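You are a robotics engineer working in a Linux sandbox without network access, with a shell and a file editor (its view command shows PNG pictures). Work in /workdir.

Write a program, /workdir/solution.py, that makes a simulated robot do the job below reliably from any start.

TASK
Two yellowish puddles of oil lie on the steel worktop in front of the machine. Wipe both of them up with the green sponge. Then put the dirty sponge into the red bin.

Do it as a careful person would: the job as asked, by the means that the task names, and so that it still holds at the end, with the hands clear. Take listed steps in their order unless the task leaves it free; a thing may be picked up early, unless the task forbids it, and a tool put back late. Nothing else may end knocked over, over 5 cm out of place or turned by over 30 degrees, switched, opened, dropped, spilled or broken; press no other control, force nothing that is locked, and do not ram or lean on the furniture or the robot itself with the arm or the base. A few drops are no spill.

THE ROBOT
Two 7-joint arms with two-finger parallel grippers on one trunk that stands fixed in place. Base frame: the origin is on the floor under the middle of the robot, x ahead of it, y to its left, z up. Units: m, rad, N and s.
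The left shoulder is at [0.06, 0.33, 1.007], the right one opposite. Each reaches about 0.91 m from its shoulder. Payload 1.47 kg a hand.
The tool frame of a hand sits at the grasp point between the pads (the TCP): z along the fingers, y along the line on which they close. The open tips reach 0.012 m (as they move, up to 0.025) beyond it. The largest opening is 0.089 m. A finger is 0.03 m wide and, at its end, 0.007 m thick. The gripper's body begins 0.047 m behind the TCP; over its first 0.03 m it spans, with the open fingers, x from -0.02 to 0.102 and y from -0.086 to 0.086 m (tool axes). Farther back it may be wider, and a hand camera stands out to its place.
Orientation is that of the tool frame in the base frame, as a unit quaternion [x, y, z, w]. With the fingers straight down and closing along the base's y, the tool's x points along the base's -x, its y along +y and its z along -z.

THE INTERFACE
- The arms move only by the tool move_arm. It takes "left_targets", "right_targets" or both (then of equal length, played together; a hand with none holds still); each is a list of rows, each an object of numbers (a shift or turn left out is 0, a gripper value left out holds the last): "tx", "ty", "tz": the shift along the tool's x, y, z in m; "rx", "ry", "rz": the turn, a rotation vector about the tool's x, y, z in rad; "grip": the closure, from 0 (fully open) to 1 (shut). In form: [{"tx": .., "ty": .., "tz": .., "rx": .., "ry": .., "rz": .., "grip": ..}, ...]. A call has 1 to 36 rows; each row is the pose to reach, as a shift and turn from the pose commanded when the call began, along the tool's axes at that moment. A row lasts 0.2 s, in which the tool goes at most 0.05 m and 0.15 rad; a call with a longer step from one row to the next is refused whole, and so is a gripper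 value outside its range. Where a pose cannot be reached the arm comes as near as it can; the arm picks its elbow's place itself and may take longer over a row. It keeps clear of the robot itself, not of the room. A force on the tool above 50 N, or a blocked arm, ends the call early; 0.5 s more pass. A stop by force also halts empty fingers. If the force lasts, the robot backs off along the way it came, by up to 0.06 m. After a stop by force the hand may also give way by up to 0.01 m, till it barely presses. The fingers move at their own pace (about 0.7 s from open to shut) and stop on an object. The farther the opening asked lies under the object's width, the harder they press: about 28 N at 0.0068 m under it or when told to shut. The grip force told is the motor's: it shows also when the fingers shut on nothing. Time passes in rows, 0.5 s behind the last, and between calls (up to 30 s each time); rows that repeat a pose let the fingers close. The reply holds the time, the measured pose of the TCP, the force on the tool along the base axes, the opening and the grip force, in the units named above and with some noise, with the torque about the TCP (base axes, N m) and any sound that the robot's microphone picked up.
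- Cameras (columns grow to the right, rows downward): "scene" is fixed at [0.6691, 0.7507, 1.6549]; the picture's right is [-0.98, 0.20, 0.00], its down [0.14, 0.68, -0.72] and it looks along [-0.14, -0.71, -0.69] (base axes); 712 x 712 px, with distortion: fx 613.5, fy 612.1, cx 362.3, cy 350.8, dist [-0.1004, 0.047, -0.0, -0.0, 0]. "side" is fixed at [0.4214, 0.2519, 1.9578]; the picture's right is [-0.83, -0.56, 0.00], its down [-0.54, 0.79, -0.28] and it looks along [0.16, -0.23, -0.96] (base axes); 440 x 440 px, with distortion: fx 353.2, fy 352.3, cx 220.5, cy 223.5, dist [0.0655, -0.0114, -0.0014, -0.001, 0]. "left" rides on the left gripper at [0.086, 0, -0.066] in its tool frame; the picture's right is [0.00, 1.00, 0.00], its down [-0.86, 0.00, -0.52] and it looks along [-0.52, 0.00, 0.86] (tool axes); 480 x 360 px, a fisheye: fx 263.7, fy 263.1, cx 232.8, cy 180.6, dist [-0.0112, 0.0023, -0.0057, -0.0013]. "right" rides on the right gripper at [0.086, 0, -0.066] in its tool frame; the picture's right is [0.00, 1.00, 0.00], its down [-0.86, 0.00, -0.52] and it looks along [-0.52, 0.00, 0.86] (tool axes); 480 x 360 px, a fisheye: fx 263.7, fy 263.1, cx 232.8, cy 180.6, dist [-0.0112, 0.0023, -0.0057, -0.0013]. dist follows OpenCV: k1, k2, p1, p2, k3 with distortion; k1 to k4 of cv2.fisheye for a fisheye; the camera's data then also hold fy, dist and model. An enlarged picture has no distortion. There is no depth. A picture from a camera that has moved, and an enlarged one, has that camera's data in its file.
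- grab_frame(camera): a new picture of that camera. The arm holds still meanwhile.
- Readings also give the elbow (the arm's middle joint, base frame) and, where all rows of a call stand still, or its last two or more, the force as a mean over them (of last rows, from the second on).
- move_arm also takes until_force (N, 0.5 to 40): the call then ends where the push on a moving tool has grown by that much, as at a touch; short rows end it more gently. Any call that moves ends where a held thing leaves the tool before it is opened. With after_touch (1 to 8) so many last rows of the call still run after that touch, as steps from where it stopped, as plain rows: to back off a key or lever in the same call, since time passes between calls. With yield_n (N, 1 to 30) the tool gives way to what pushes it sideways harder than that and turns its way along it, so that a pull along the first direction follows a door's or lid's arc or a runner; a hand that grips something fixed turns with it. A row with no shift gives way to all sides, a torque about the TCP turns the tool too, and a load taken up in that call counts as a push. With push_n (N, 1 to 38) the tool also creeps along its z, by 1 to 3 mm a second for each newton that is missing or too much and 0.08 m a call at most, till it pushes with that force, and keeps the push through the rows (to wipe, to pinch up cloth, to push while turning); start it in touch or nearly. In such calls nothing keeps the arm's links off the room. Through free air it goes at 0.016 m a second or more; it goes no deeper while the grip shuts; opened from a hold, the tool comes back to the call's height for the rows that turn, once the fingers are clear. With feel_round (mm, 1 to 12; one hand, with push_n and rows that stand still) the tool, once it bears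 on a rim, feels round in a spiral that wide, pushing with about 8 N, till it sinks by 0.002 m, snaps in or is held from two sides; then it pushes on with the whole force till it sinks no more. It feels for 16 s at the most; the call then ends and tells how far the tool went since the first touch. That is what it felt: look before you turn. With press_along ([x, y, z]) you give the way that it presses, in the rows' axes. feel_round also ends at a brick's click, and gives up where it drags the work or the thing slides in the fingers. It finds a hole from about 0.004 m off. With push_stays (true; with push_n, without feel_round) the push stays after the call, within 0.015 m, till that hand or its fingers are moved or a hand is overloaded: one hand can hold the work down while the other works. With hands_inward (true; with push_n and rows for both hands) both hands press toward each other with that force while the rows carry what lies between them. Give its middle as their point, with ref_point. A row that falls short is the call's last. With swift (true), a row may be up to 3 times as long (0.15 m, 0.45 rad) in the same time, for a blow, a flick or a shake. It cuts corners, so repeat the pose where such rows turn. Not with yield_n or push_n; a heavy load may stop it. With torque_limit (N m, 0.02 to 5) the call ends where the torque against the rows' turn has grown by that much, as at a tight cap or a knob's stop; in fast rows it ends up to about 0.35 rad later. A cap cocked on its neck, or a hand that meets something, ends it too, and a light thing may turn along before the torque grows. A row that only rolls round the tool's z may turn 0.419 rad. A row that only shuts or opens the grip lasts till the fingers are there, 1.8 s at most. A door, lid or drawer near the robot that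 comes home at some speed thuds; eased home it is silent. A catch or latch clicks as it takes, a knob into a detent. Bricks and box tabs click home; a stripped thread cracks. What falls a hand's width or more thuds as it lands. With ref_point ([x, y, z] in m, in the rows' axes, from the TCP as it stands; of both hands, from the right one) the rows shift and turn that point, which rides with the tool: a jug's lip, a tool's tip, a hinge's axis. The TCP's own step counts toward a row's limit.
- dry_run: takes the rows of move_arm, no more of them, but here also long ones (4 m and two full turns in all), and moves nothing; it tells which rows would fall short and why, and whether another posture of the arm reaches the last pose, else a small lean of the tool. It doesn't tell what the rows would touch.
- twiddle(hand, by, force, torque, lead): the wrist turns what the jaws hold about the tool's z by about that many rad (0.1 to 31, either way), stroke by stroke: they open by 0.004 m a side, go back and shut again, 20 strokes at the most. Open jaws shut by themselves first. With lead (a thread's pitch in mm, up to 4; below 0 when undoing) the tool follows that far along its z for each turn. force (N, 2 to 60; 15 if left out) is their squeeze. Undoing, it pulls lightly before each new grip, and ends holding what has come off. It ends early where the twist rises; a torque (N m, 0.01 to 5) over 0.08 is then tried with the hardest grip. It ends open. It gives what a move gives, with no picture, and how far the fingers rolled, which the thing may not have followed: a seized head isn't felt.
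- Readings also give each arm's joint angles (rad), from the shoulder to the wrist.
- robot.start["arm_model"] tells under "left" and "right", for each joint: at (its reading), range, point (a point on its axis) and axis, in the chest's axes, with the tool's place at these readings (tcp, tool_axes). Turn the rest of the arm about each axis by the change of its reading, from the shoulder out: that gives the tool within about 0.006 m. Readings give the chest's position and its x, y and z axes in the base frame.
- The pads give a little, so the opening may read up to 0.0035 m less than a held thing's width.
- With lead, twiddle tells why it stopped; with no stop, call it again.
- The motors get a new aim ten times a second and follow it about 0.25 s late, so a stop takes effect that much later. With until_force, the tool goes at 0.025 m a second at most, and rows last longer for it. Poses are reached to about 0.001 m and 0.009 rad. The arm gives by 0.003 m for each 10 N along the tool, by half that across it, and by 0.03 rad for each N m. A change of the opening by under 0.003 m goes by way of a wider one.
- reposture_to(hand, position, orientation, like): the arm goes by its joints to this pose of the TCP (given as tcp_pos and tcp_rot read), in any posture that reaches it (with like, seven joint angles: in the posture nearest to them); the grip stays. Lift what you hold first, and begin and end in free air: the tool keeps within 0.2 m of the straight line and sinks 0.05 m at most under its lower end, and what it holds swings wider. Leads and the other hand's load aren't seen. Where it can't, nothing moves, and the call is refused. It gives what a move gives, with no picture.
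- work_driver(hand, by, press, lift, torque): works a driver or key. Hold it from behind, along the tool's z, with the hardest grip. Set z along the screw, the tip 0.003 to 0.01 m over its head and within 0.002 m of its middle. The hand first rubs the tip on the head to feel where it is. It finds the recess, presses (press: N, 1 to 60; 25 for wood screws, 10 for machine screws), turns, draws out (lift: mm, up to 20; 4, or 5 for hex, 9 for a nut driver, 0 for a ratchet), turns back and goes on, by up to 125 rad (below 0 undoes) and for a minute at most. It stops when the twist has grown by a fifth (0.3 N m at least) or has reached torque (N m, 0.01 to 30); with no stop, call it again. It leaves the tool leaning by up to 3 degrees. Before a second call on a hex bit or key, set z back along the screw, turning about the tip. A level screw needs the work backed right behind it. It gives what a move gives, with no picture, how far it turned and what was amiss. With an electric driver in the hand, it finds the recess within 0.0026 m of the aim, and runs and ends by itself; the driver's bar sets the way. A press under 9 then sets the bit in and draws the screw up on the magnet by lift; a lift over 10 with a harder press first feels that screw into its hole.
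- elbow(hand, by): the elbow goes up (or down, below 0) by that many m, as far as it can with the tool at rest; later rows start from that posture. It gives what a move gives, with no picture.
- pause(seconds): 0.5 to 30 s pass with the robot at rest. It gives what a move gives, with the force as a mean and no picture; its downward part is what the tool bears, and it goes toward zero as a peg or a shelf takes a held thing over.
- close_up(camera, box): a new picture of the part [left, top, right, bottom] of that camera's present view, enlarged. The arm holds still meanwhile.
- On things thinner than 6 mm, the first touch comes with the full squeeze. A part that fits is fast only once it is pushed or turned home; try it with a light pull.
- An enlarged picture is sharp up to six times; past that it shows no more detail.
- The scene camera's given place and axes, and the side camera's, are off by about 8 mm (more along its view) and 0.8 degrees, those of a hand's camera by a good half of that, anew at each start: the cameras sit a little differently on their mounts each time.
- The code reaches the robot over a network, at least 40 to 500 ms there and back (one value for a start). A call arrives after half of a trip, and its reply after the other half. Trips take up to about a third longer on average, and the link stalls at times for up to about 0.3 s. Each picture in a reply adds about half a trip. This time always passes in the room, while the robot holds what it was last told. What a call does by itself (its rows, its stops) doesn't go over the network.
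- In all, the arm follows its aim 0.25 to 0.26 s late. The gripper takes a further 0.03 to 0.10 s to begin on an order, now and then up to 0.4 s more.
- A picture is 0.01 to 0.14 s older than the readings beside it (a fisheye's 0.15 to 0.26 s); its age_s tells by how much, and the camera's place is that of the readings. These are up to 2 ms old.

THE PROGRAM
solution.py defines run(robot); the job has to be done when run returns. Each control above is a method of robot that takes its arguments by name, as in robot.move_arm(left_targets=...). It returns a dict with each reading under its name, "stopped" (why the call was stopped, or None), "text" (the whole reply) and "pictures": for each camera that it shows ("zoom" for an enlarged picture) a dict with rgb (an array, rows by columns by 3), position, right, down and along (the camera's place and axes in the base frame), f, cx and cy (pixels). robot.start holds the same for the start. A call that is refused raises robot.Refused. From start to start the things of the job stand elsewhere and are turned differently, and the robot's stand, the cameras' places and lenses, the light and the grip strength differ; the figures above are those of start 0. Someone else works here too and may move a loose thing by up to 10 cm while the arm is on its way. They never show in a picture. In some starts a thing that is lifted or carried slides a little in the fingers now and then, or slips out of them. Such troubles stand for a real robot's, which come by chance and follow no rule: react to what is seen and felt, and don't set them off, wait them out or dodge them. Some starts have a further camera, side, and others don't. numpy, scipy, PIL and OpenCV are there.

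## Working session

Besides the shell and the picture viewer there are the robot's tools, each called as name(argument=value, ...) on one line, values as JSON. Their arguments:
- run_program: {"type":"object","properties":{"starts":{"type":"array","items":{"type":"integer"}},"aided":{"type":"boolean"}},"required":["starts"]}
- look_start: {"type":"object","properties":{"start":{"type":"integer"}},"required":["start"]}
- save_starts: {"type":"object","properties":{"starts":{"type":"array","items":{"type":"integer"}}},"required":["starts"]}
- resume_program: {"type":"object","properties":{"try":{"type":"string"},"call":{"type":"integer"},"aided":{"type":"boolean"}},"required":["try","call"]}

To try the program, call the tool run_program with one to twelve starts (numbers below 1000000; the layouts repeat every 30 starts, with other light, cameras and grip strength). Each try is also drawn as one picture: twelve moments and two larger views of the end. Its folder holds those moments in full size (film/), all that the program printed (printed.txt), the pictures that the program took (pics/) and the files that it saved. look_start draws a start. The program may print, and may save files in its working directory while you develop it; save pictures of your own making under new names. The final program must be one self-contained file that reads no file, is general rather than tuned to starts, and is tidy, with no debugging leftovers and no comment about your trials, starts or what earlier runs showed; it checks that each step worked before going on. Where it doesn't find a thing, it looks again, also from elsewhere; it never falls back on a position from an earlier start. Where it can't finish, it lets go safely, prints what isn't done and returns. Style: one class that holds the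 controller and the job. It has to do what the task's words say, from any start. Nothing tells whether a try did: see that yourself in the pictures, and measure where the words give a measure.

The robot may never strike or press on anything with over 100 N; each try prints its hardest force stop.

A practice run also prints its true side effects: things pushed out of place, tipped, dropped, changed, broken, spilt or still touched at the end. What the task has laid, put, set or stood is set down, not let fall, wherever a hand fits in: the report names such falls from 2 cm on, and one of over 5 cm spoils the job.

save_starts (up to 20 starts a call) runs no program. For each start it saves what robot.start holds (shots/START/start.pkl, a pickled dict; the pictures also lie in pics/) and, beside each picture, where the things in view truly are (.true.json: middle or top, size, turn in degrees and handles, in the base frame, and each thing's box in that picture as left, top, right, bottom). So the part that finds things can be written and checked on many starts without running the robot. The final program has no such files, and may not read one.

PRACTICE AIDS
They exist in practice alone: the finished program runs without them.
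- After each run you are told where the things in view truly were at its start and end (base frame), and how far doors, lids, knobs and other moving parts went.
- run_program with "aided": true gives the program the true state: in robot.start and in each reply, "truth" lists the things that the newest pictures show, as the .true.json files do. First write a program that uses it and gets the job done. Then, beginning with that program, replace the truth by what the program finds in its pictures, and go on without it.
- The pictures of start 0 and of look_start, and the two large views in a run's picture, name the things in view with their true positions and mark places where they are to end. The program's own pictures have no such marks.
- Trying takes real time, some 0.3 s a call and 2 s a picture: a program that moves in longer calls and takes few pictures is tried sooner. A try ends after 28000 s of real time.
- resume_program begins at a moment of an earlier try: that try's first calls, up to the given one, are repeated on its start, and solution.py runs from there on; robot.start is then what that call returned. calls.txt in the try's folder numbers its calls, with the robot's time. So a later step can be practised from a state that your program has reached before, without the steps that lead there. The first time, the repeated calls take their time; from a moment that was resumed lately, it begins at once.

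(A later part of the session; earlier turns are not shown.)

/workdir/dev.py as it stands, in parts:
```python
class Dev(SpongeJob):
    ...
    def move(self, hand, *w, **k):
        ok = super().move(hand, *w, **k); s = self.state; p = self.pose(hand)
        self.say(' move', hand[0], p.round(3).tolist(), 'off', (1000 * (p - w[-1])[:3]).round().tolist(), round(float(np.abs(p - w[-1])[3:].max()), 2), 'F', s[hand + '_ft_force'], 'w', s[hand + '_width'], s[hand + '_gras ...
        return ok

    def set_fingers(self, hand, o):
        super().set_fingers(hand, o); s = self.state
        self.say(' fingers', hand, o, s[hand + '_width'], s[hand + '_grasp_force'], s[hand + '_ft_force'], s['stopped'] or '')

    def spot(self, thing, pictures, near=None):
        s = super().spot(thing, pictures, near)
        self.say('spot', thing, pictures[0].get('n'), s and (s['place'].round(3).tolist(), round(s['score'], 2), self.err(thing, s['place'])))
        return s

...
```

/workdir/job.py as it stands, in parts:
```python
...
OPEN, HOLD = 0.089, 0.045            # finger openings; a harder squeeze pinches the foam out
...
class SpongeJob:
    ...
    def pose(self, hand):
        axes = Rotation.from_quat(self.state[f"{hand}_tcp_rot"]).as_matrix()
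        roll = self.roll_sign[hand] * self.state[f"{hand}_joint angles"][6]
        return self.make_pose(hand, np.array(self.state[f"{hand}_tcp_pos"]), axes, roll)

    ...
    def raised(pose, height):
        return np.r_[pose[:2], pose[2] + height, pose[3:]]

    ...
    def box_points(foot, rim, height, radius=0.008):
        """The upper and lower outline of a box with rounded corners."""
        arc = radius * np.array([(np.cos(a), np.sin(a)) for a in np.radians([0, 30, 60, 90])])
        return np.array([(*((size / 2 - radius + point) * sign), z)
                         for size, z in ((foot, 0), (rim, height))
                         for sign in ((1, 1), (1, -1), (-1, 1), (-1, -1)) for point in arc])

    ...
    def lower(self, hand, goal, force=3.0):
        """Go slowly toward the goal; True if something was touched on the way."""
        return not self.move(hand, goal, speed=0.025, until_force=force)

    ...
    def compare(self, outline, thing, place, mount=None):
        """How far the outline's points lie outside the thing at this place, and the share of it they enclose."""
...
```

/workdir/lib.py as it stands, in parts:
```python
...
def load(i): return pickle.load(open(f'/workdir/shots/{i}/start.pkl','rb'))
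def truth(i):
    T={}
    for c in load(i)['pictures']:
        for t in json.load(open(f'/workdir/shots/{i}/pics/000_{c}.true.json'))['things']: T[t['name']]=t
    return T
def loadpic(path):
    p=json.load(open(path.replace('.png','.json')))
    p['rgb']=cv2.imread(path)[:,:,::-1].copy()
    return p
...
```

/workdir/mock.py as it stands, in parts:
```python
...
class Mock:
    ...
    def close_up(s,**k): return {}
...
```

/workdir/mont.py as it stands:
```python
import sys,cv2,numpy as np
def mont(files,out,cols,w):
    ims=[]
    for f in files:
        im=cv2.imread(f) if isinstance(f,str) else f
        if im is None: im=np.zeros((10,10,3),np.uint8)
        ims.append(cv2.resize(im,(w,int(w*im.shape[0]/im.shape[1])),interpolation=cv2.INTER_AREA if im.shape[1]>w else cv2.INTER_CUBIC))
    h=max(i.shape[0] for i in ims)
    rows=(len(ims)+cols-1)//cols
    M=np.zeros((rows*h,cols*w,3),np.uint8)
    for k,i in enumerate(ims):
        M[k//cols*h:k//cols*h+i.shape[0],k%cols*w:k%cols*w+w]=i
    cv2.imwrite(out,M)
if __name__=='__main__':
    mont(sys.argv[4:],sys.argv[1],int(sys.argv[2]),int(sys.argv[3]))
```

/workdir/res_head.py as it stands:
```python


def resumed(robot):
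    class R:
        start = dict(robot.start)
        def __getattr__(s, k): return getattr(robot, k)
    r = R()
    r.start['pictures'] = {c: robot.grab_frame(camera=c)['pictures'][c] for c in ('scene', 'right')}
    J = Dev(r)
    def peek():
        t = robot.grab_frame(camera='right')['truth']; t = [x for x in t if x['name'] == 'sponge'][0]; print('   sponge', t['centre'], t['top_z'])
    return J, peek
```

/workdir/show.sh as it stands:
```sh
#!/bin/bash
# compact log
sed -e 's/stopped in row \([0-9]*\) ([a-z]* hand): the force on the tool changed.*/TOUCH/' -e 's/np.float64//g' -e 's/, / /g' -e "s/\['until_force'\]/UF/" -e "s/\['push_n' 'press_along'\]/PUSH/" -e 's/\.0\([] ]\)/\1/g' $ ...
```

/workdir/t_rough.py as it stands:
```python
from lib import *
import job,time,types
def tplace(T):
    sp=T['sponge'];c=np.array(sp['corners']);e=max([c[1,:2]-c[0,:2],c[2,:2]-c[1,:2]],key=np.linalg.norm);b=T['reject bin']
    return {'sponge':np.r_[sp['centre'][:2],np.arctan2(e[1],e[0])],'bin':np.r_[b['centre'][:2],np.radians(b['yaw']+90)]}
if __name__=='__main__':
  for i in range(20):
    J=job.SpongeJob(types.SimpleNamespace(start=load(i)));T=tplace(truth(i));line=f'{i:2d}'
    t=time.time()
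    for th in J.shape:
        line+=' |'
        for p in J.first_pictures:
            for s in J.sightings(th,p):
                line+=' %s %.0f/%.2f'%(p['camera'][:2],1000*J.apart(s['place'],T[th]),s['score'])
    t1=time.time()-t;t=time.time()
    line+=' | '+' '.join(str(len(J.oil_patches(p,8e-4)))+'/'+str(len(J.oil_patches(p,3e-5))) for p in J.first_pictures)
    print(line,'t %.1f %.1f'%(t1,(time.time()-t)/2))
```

View /workdir/runs/007_start3/film.png

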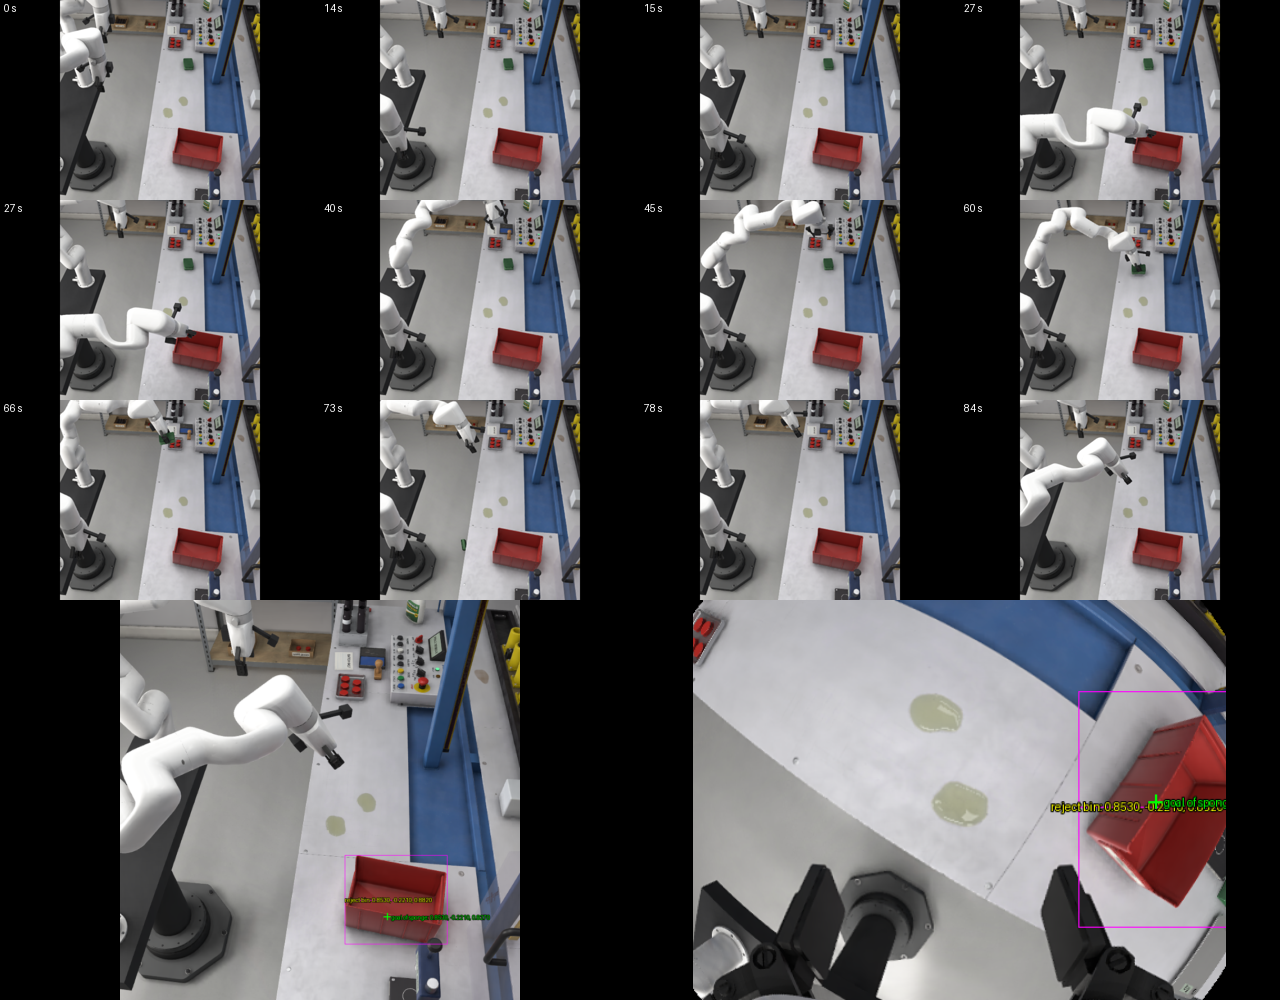

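```bash
cd /workdir; ls runs/007_start3/pics | grep png | tr '\n' ' '; ls runs/007_start3/film; P=runs/007_start3/pics; python3 mont.py m1.png 3 640 $P/032_left.png $P/039_left.png $(ls $P/*_left.png | tail -n 5 | head -3) $(ls $P/*_side.png | tail -n 1)
```

```text
000_left.png 000_right.png 000_scene.png 000_side.png 007_scene.png 008_side.png 010_right.png 013_right.png 016_right.png 017_scene.png 018_side.png 020_right.png 024_left.png 027_left.png 030_left.png 032_left.png 039_left.png 047_left.png 048_scene.png 049_side.png 051_left.png 054_left.png 056_left.png 059_left.png 061_zoom.png 062_zoom.png 065_right.png 00_0s.png
01_14s.png
02_15s.png
03_27s.png
04_27s.png
05_40s.png
06_45s.png
07_60s.png
08_66s.png
09_73s.png
10_78s.png
11_84s.png
```

View /workdir/m1.png

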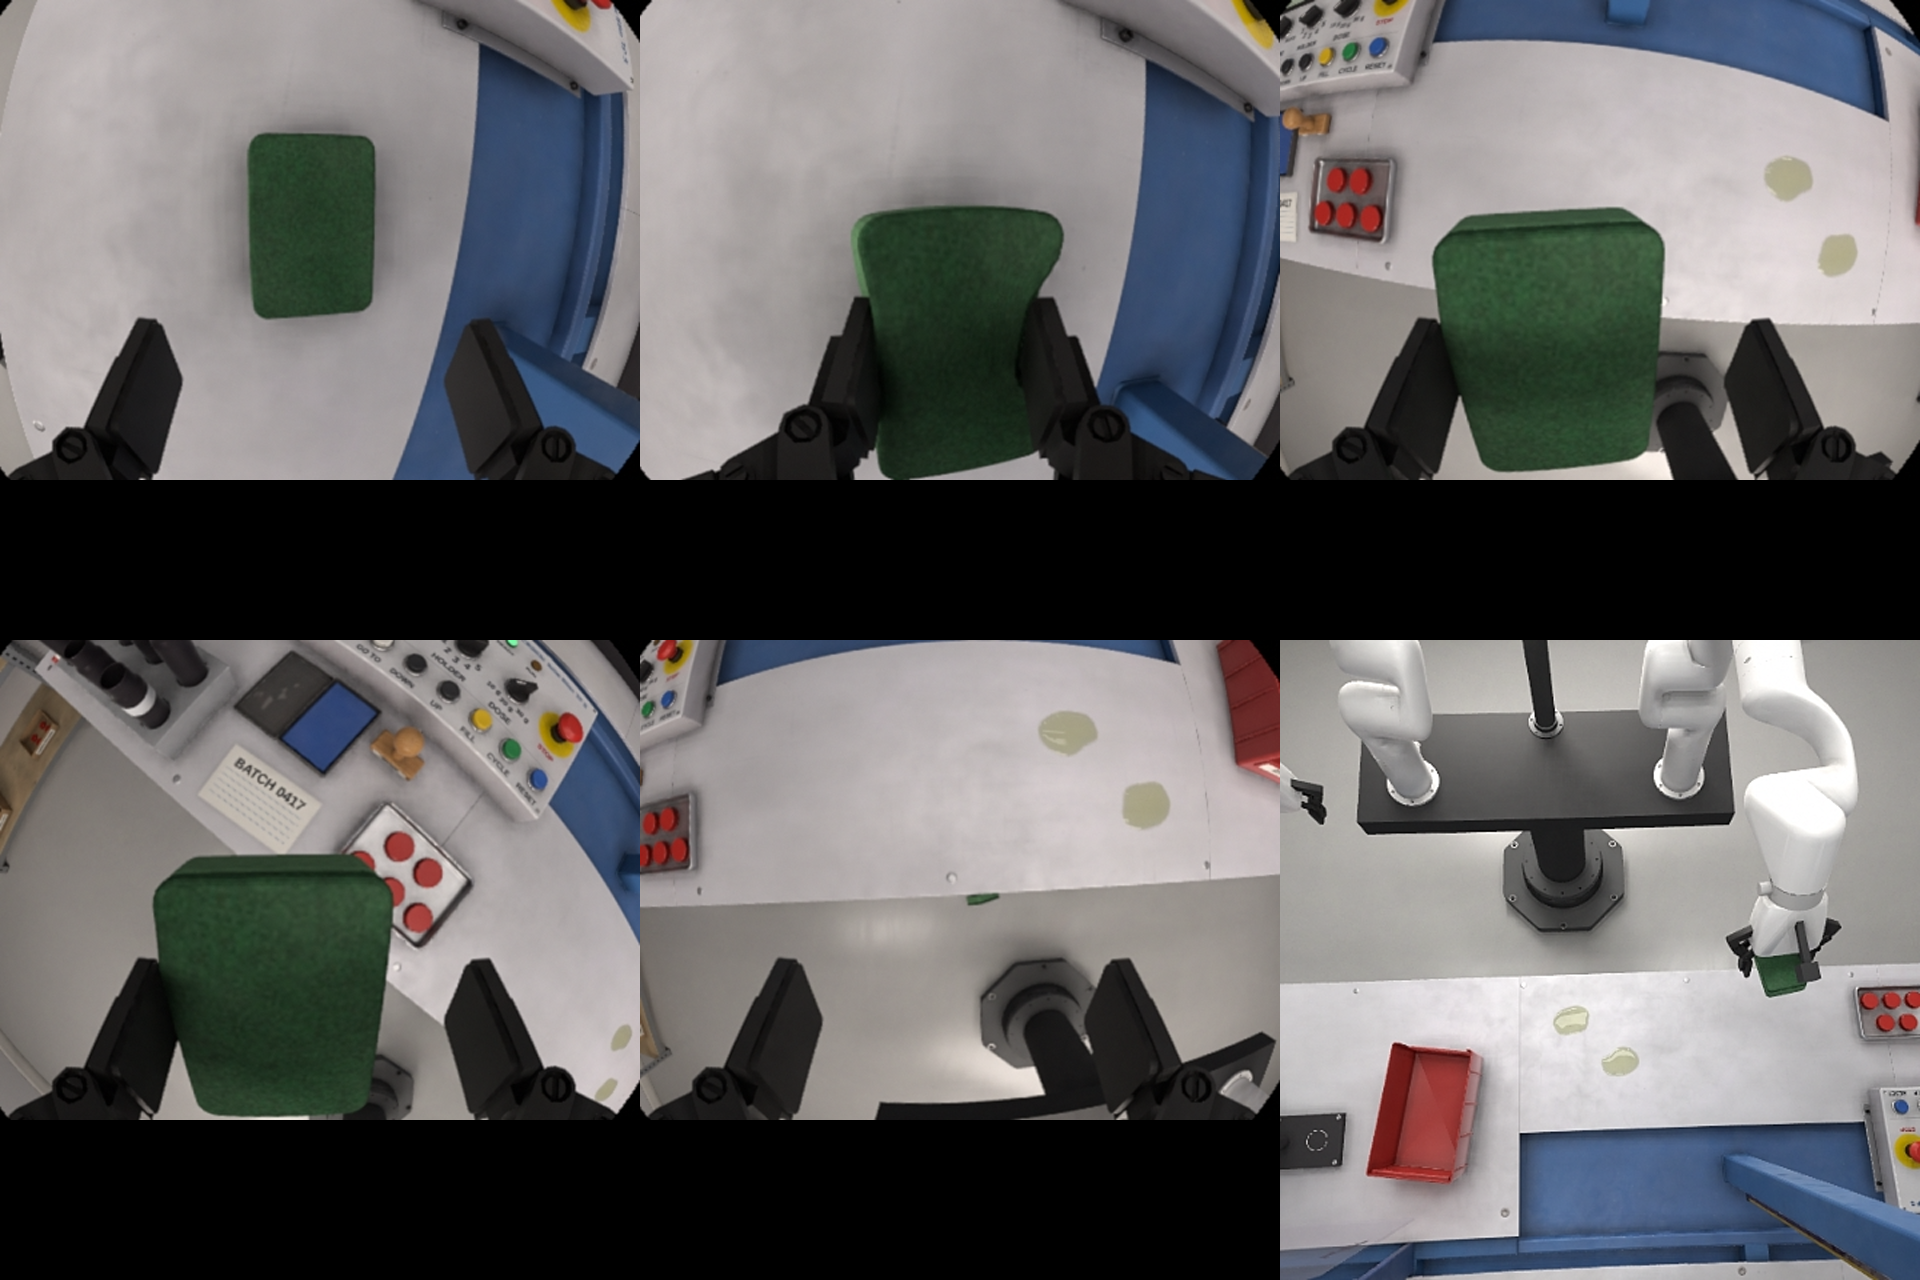

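```bash
cd /workdir; cat > t_cal.py <<'EOF'
from t_rough import *
import glob
from scipy.optimize import least_squares
for i in range(1,13):
    J=job.SpongeJob(types.SimpleNamespace(start=load(i)));T=tplace(truth(i));line=f'{i:2d}'
    for h,th,n in(('left','sponge',4),('right','bin',3)):
        V=[]
        for f in sorted(glob.glob(f'runs/007_start{i}/pics/*_{h}.png'))[1:1+n]:
            p=loadpic(f);p['camera']=h;V.append(J.spot(th,[p],T[th]))
        res=lambda u:np.hstack([J.compare(v,th,T[th],u[:6])[0]+u[6]*(np.linalg.norm(v['picture']['position']-np.r_[T[th][:2],.85])/263) for v in V])
        r=least_squares(res,np.zeros(7),x_scale=[.004]*6+[1],loss='soft_l1',f_scale=.001)
        line+=' | %s %s bias %.1f px med %.2f'%(h,(r.x[:6]*1000).round().astype(int),r.x[6],1000*np.median(abs(r.fun)))
    print(line)
EOF
python3 t_cal.py; for i in 1 2 4 5 6 7 8 9 10 11 12; do ./show.sh 007_start$i | grep -E "SURVEY|overlap" | sed -e 's/.*SURVEY \([a-z]*\).*ERR/\1/' -e 's/mount.*//' -e 's/.*overlap/o/' -e 's/pic.*//' | tr '\n' ' '; echo; done
```

```text
 1 | left [ 0 -2  4  8  3  1] bias -0.3 px med 0.72 | right [  5   0  -1  13  -5 -17] bias -1.6 px med 0.65
 2 | left [ 3  3  6  1 -2 -4] bias -0.9 px med 0.50 | right [ 1  3  9  3 16 -6] bias -2.1 px med 0.67
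 3 | left [-1  0 13  3 -1  5] bias -1.0 px med 0.46 | right [ 5 -1 -1 12  4  6] bias -0.7 px med 0.47
 4 | left [-2  2 12 -3  7  0] bias -1.1 px med 0.48 | right [ 0 -1  2 -1 -5 -4] bias -1.0 px med 0.46
 5 | left [-1  0 13  3  0 12] bias -1.2 px med 0.40 | right [ -6   0  -6  -2   5 -12] bias -0.4 px med 0.42
 6 | left [ 1  0  3 15 -4 -2] bias -0.8 px med 0.57 | right [ 7  4 -8  1 -9 -1] bias -1.2 px med 0.41
 7 | left [ 0  1  8 -2  2 -2] bias -0.7 px med 0.42 | right [-7  1 -5  9 -4  7] bias -1.4 px med 0.36
 8 | left [ 1  1 10 -5  7  6] bias -0.9 px med 0.38 | right [  4   2   7  -7 -14 -11] bias -0.7 px med 0.64
 9 | left [ 4  4  9 12  2 -6] bias -0.4 px med 0.53 | right [ -2   1  -5  -4   1 -11] bias -0.8 px med 0.45
10 | left [ 5  4  9  8 10 -1] bias -0.8 px med 0.52 | right [  1  -7  10 -17   3  13] bias 0.4 px med 0.36
11 | left [-1 -1  9 -8 18 -3] bias -1.0 px med 0.75 | right [-3  2  8  2 25 -6] bias -0.1 px med 0.44
12 | left [ 0 -3  7  2  9 14] bias -0.7 px med 0.43 | right [ 2  1  1  5 -7  6] bias -0.4 px med 0.59
bin 0.8 0.2 mm -1 deg  sponge -1.5 0.6 mm 0 deg  o 0.75  o 0.76  o 0.84  o 0.84  
bin -0.1 -1.1 mm -0.4 deg  sponge -0.4 1 mm -0.1 deg  o 0.80  o 0.83  o 0.83  o 0.83  
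bin 0.2 0.5 mm -0.2 deg  sponge 0.7 -1.1 mm -0.2 deg  o 0.82  o 0.83  o 0.82  o 0.83  
bin 0.7 -0.2 mm -0.7 deg  sponge 0 -0.5 mm 0.7 deg  o 0.85  o 0.86  o 0.76  o 0.76  
bin 0.7 -1 mm -0 deg  sponge -1.2 0.3 mm -0.3 deg  o 0.80  o 0.81  o 0.75  o 0.76  
bin -1.3 0.1 mm 0.4 deg  sponge 0.2 0.5 mm -0.2 deg  o 0.82  o 0.83  o 0.78  o 0.77  
bin 0.6 -0.9 mm -0.4 deg  sponge -0.6 -0.2 mm 0.4 deg  o 0.83  o 0.82  o 0.83  o 0.83  
bin 0.2 -1 mm -0.5 deg  sponge -0.6 1.3 mm -0.3 deg  o 0.83  o 0.82  o 0.78  o 0.78  
bin 1.1 0.2 mm 0.6 deg  sponge 0.7 -0.9 mm 0.1 deg  o 0.82  o 0.82  o 0.81  o 0.81  
bin 1.1 0.1 mm -0.5 deg  sponge 1.6 -0.9 mm -0.5 deg  o 0.82  o 0.81  o 0.83  o 0.81  
bin 0.9 -0.5 mm 0.5 deg  sponge -0.7 -0.4 mm 0.8 deg  o 0.83  o 0.82  o 0.82  o 0.82  
```

```bash
cd /workdir; cat > t_cal2.py <<'EOF'
from t_rough import *
import glob
from scipy.optimize import least_squares
for h,th,n in(('left','sponge',4),('right','bin',3)):
    D=[]
    for i in range(1,13):
        J=job.SpongeJob(types.SimpleNamespace(start=load(i)));T=tplace(truth(i));V=[]
        for f in sorted(glob.glob(f'runs/007_start{i}/pics/*_{h}.png'))[1:1+n]:
            p=loadpic(f);p['camera']=h;V.append(J.spot(th,[p],T[th]))
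        D.append((J,T[th],V))
    def res(u):
        out=[]
        sh=J.box_points(u[:2],u[:2],.032,u[2]) if th=='sponge' else J.box_points(u[:2]-[.014,.012],u[:2],u[2])
        for k,(K,t,V) in enumerate(D):
            K.shape[th]=sh;m=u[4+6*k:10+6*k]
            out+=[.3*np.arcsinh((K.compare(v,th,t,m)[0]+u[3]*np.linalg.norm(v['picture']['position']-np.r_[t[:2],.85])/263)/.001) for v in V]+[m/[.004,.004,.006,.009,.009,.009]]
        return np.hstack(out)
    r=least_squares(res,np.r_[[.09,.06,.008] if th=='sponge' else [.234,.149,.122],np.zeros(73)],x_scale=[.004]*3+[1]+[.004]*72,max_nfev=15)
    print(th,r.x[:4].round(4),'z',(1000*r.x[6::6]).round())
EOF
python3 t_cal2.py
```

```text
sponge [0.0951 0.0651 0.0082 0.5147] z [-6. -2.  7.  5.  7. -4. -1.  2. -1.  0.  2. -1.]
bin [0.2352 0.151  0.1238 0.2427] z [ 1. 12. -2.  3. -8. -7. -4.  6. -5.  6.  5. -2.]
```

```bash
cd /workdir; sed -i "s/for c in ('scene', 'right')}/for c in ('scene', 'right', 'left')}/; s/def peek():/def peek(cam='right'):/; s/robot.grab_frame(camera='right')\['truth'\]/robot.grab_frame(camera=cam)['truth']/; s/print('   sponge'/J.say('   sponge'/" res_head.py; cat job.py dev.py res_head.py > solution.py; cat >> solution.py <<'EOF'


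def run(robot):
    J, peek = resumed(robot); h = 'left'
    peek(h); J.set_fingers(h, OPEN); peek(h); robot.close_up(camera=h, box=[80, 190, 200, 340])
    p = J.pose(h)
    J.move(h, J.raised(p, 0.03), speed=0.08); peek(h); robot.close_up(camera=h, box=[80, 190, 200, 340])
    J.lower(h, J.raised(p, -0.04)); peek(h); robot.close_up(camera=h, box=[80, 190, 200, 340])
    J.move(h, J.raised(p, 0.03), speed=0.08); peek(h)
EOF
```

```text
(no output)
```

resume_program(try="007_start3", call=33, aided=true)

```text
start 3: the program ran to its end; ended at 70 s after 15 calls; force stops 0; side effects: sponge was laid on the spill, not wiped over it; picture: runs/008_start3/film.png
truly, at the start (base frame, m): sponge middle [0.792, 0.484, 0.836]; reject bin middle [0.853, -0.221, 0.882], turned -98.0 degrees
truly, at the end (base frame, m): sponge middle [0.722, 0.404, 0.836]; reject bin middle [0.853, -0.221, 0.882], turned -98.0 degrees; red cap middle [0.661, 0.679, 0.83], turned -90.0 degrees; red cap middle [0.708, 0.705, 0.83], turned -90.0 degrees; reset button middle [0.876, 0.682, 0.883], slid to -0.0 (shut 0.0, open 0.004); cap tray middle [0.685, 0.725, 0.829], turned -90.0 degrees; red cap middle [0.661, 0.725, 0.83], turned -90.0 degrees; red cap middle [0.708, 0.751, 0.83], turned -90.0 degrees; cycle button middle [0.876, 0.73, 0.883], slid to -0.0 (shut 0.0, open 0.004); emergency stop button middle [0.957, 0.69, 0.905], slid to 0.0 (shut 0.0, open 0.008); red cap middle [0.661, 0.771, 0.83], turned -90.0 degrees; fill button middle [0.876, 0.778, 0.883], slid to -0.0 (shut 0.0, open 0.004); rubber stamp middle [0.79, 0.822, 0.859], turned -90.0 degrees; dose dial middle [0.955, 0.765, 0.888], turned to 0.0 degrees (shut 0.0, open 90.0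)
truly, parts that move: gauge plunger slides from 0 (shut) to 45 (open) mm: -0 at the start, -0 to -0 on the way, -0 at the end; outfeed guard slides from 0 (shut) to 380 (open) mm: 0 at the start, 0 to 0 on the way, 0 at the end; reset button slides from 0 (shut) to 4 (open) mm: -0 at the start, -0 to -0 on the way, -0 at the end; cycle button slides from 0 (shut) to 4 (open) mm: -0 at the start, -0 to -0 on the way, -0 at the end; emergency stop button slides from 0 (shut) to 8 (open) mm: 0 at the start, 0 to 0 on the way, 0 at the end; fill button slides from 0 (shut) to 4 (open) mm: -0 at the start, -0 to -0 on the way, -0 at the end; dose dial turns from 0 (shut) to 90 (open) degrees: 0 at the start, 0 to 0 on the way, 0 at the end; head up button slides from 0 (shut) to 4 (open) mm: -0 at the start, -0 to -0 on the way, -0 at the end
```

```bash
cd /workdir; ./show.sh 008_start3; P=runs/008_start3/pics; python3 mont.py m1.png 4 400 $(ls $P/*.png | tail -n +4)
```

```text
  61.2    sponge [0.724 0.401 0.84] 0.862
  62.9  fingers left 0.089 0.0885 0 [-0.8 -0.5 0.1] 
  62.9    sponge [0.722 0.404 0.836] 0.852
  64.2  move l [0.725 0.4 0.894 0.104 0.381 0.04] off [1 -1 1] 0 F [0 -0.5 -0.1] w 0.0885 0.1  
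  64.2    sponge [0.722 0.404 0.836] 0.852
  67.8  move l [0.724 0.402 0.837 0.104 0.381 0.04] off [-0 1 14] 0 F [0.6 -0.5 1] w 0.0885 0.3 UF TOUCH
  67.8    sponge [0.722 0.404 0.836] 0.852
  69.6  move l [0.724 0.401 0.893 0.104 0.381 0.04] off [0 -0 -0] 0 F [-0.1 0.1 0] w 0.0885 0.1  
  69.6    sponge [0.722 0.404 0.836] 0.852
```

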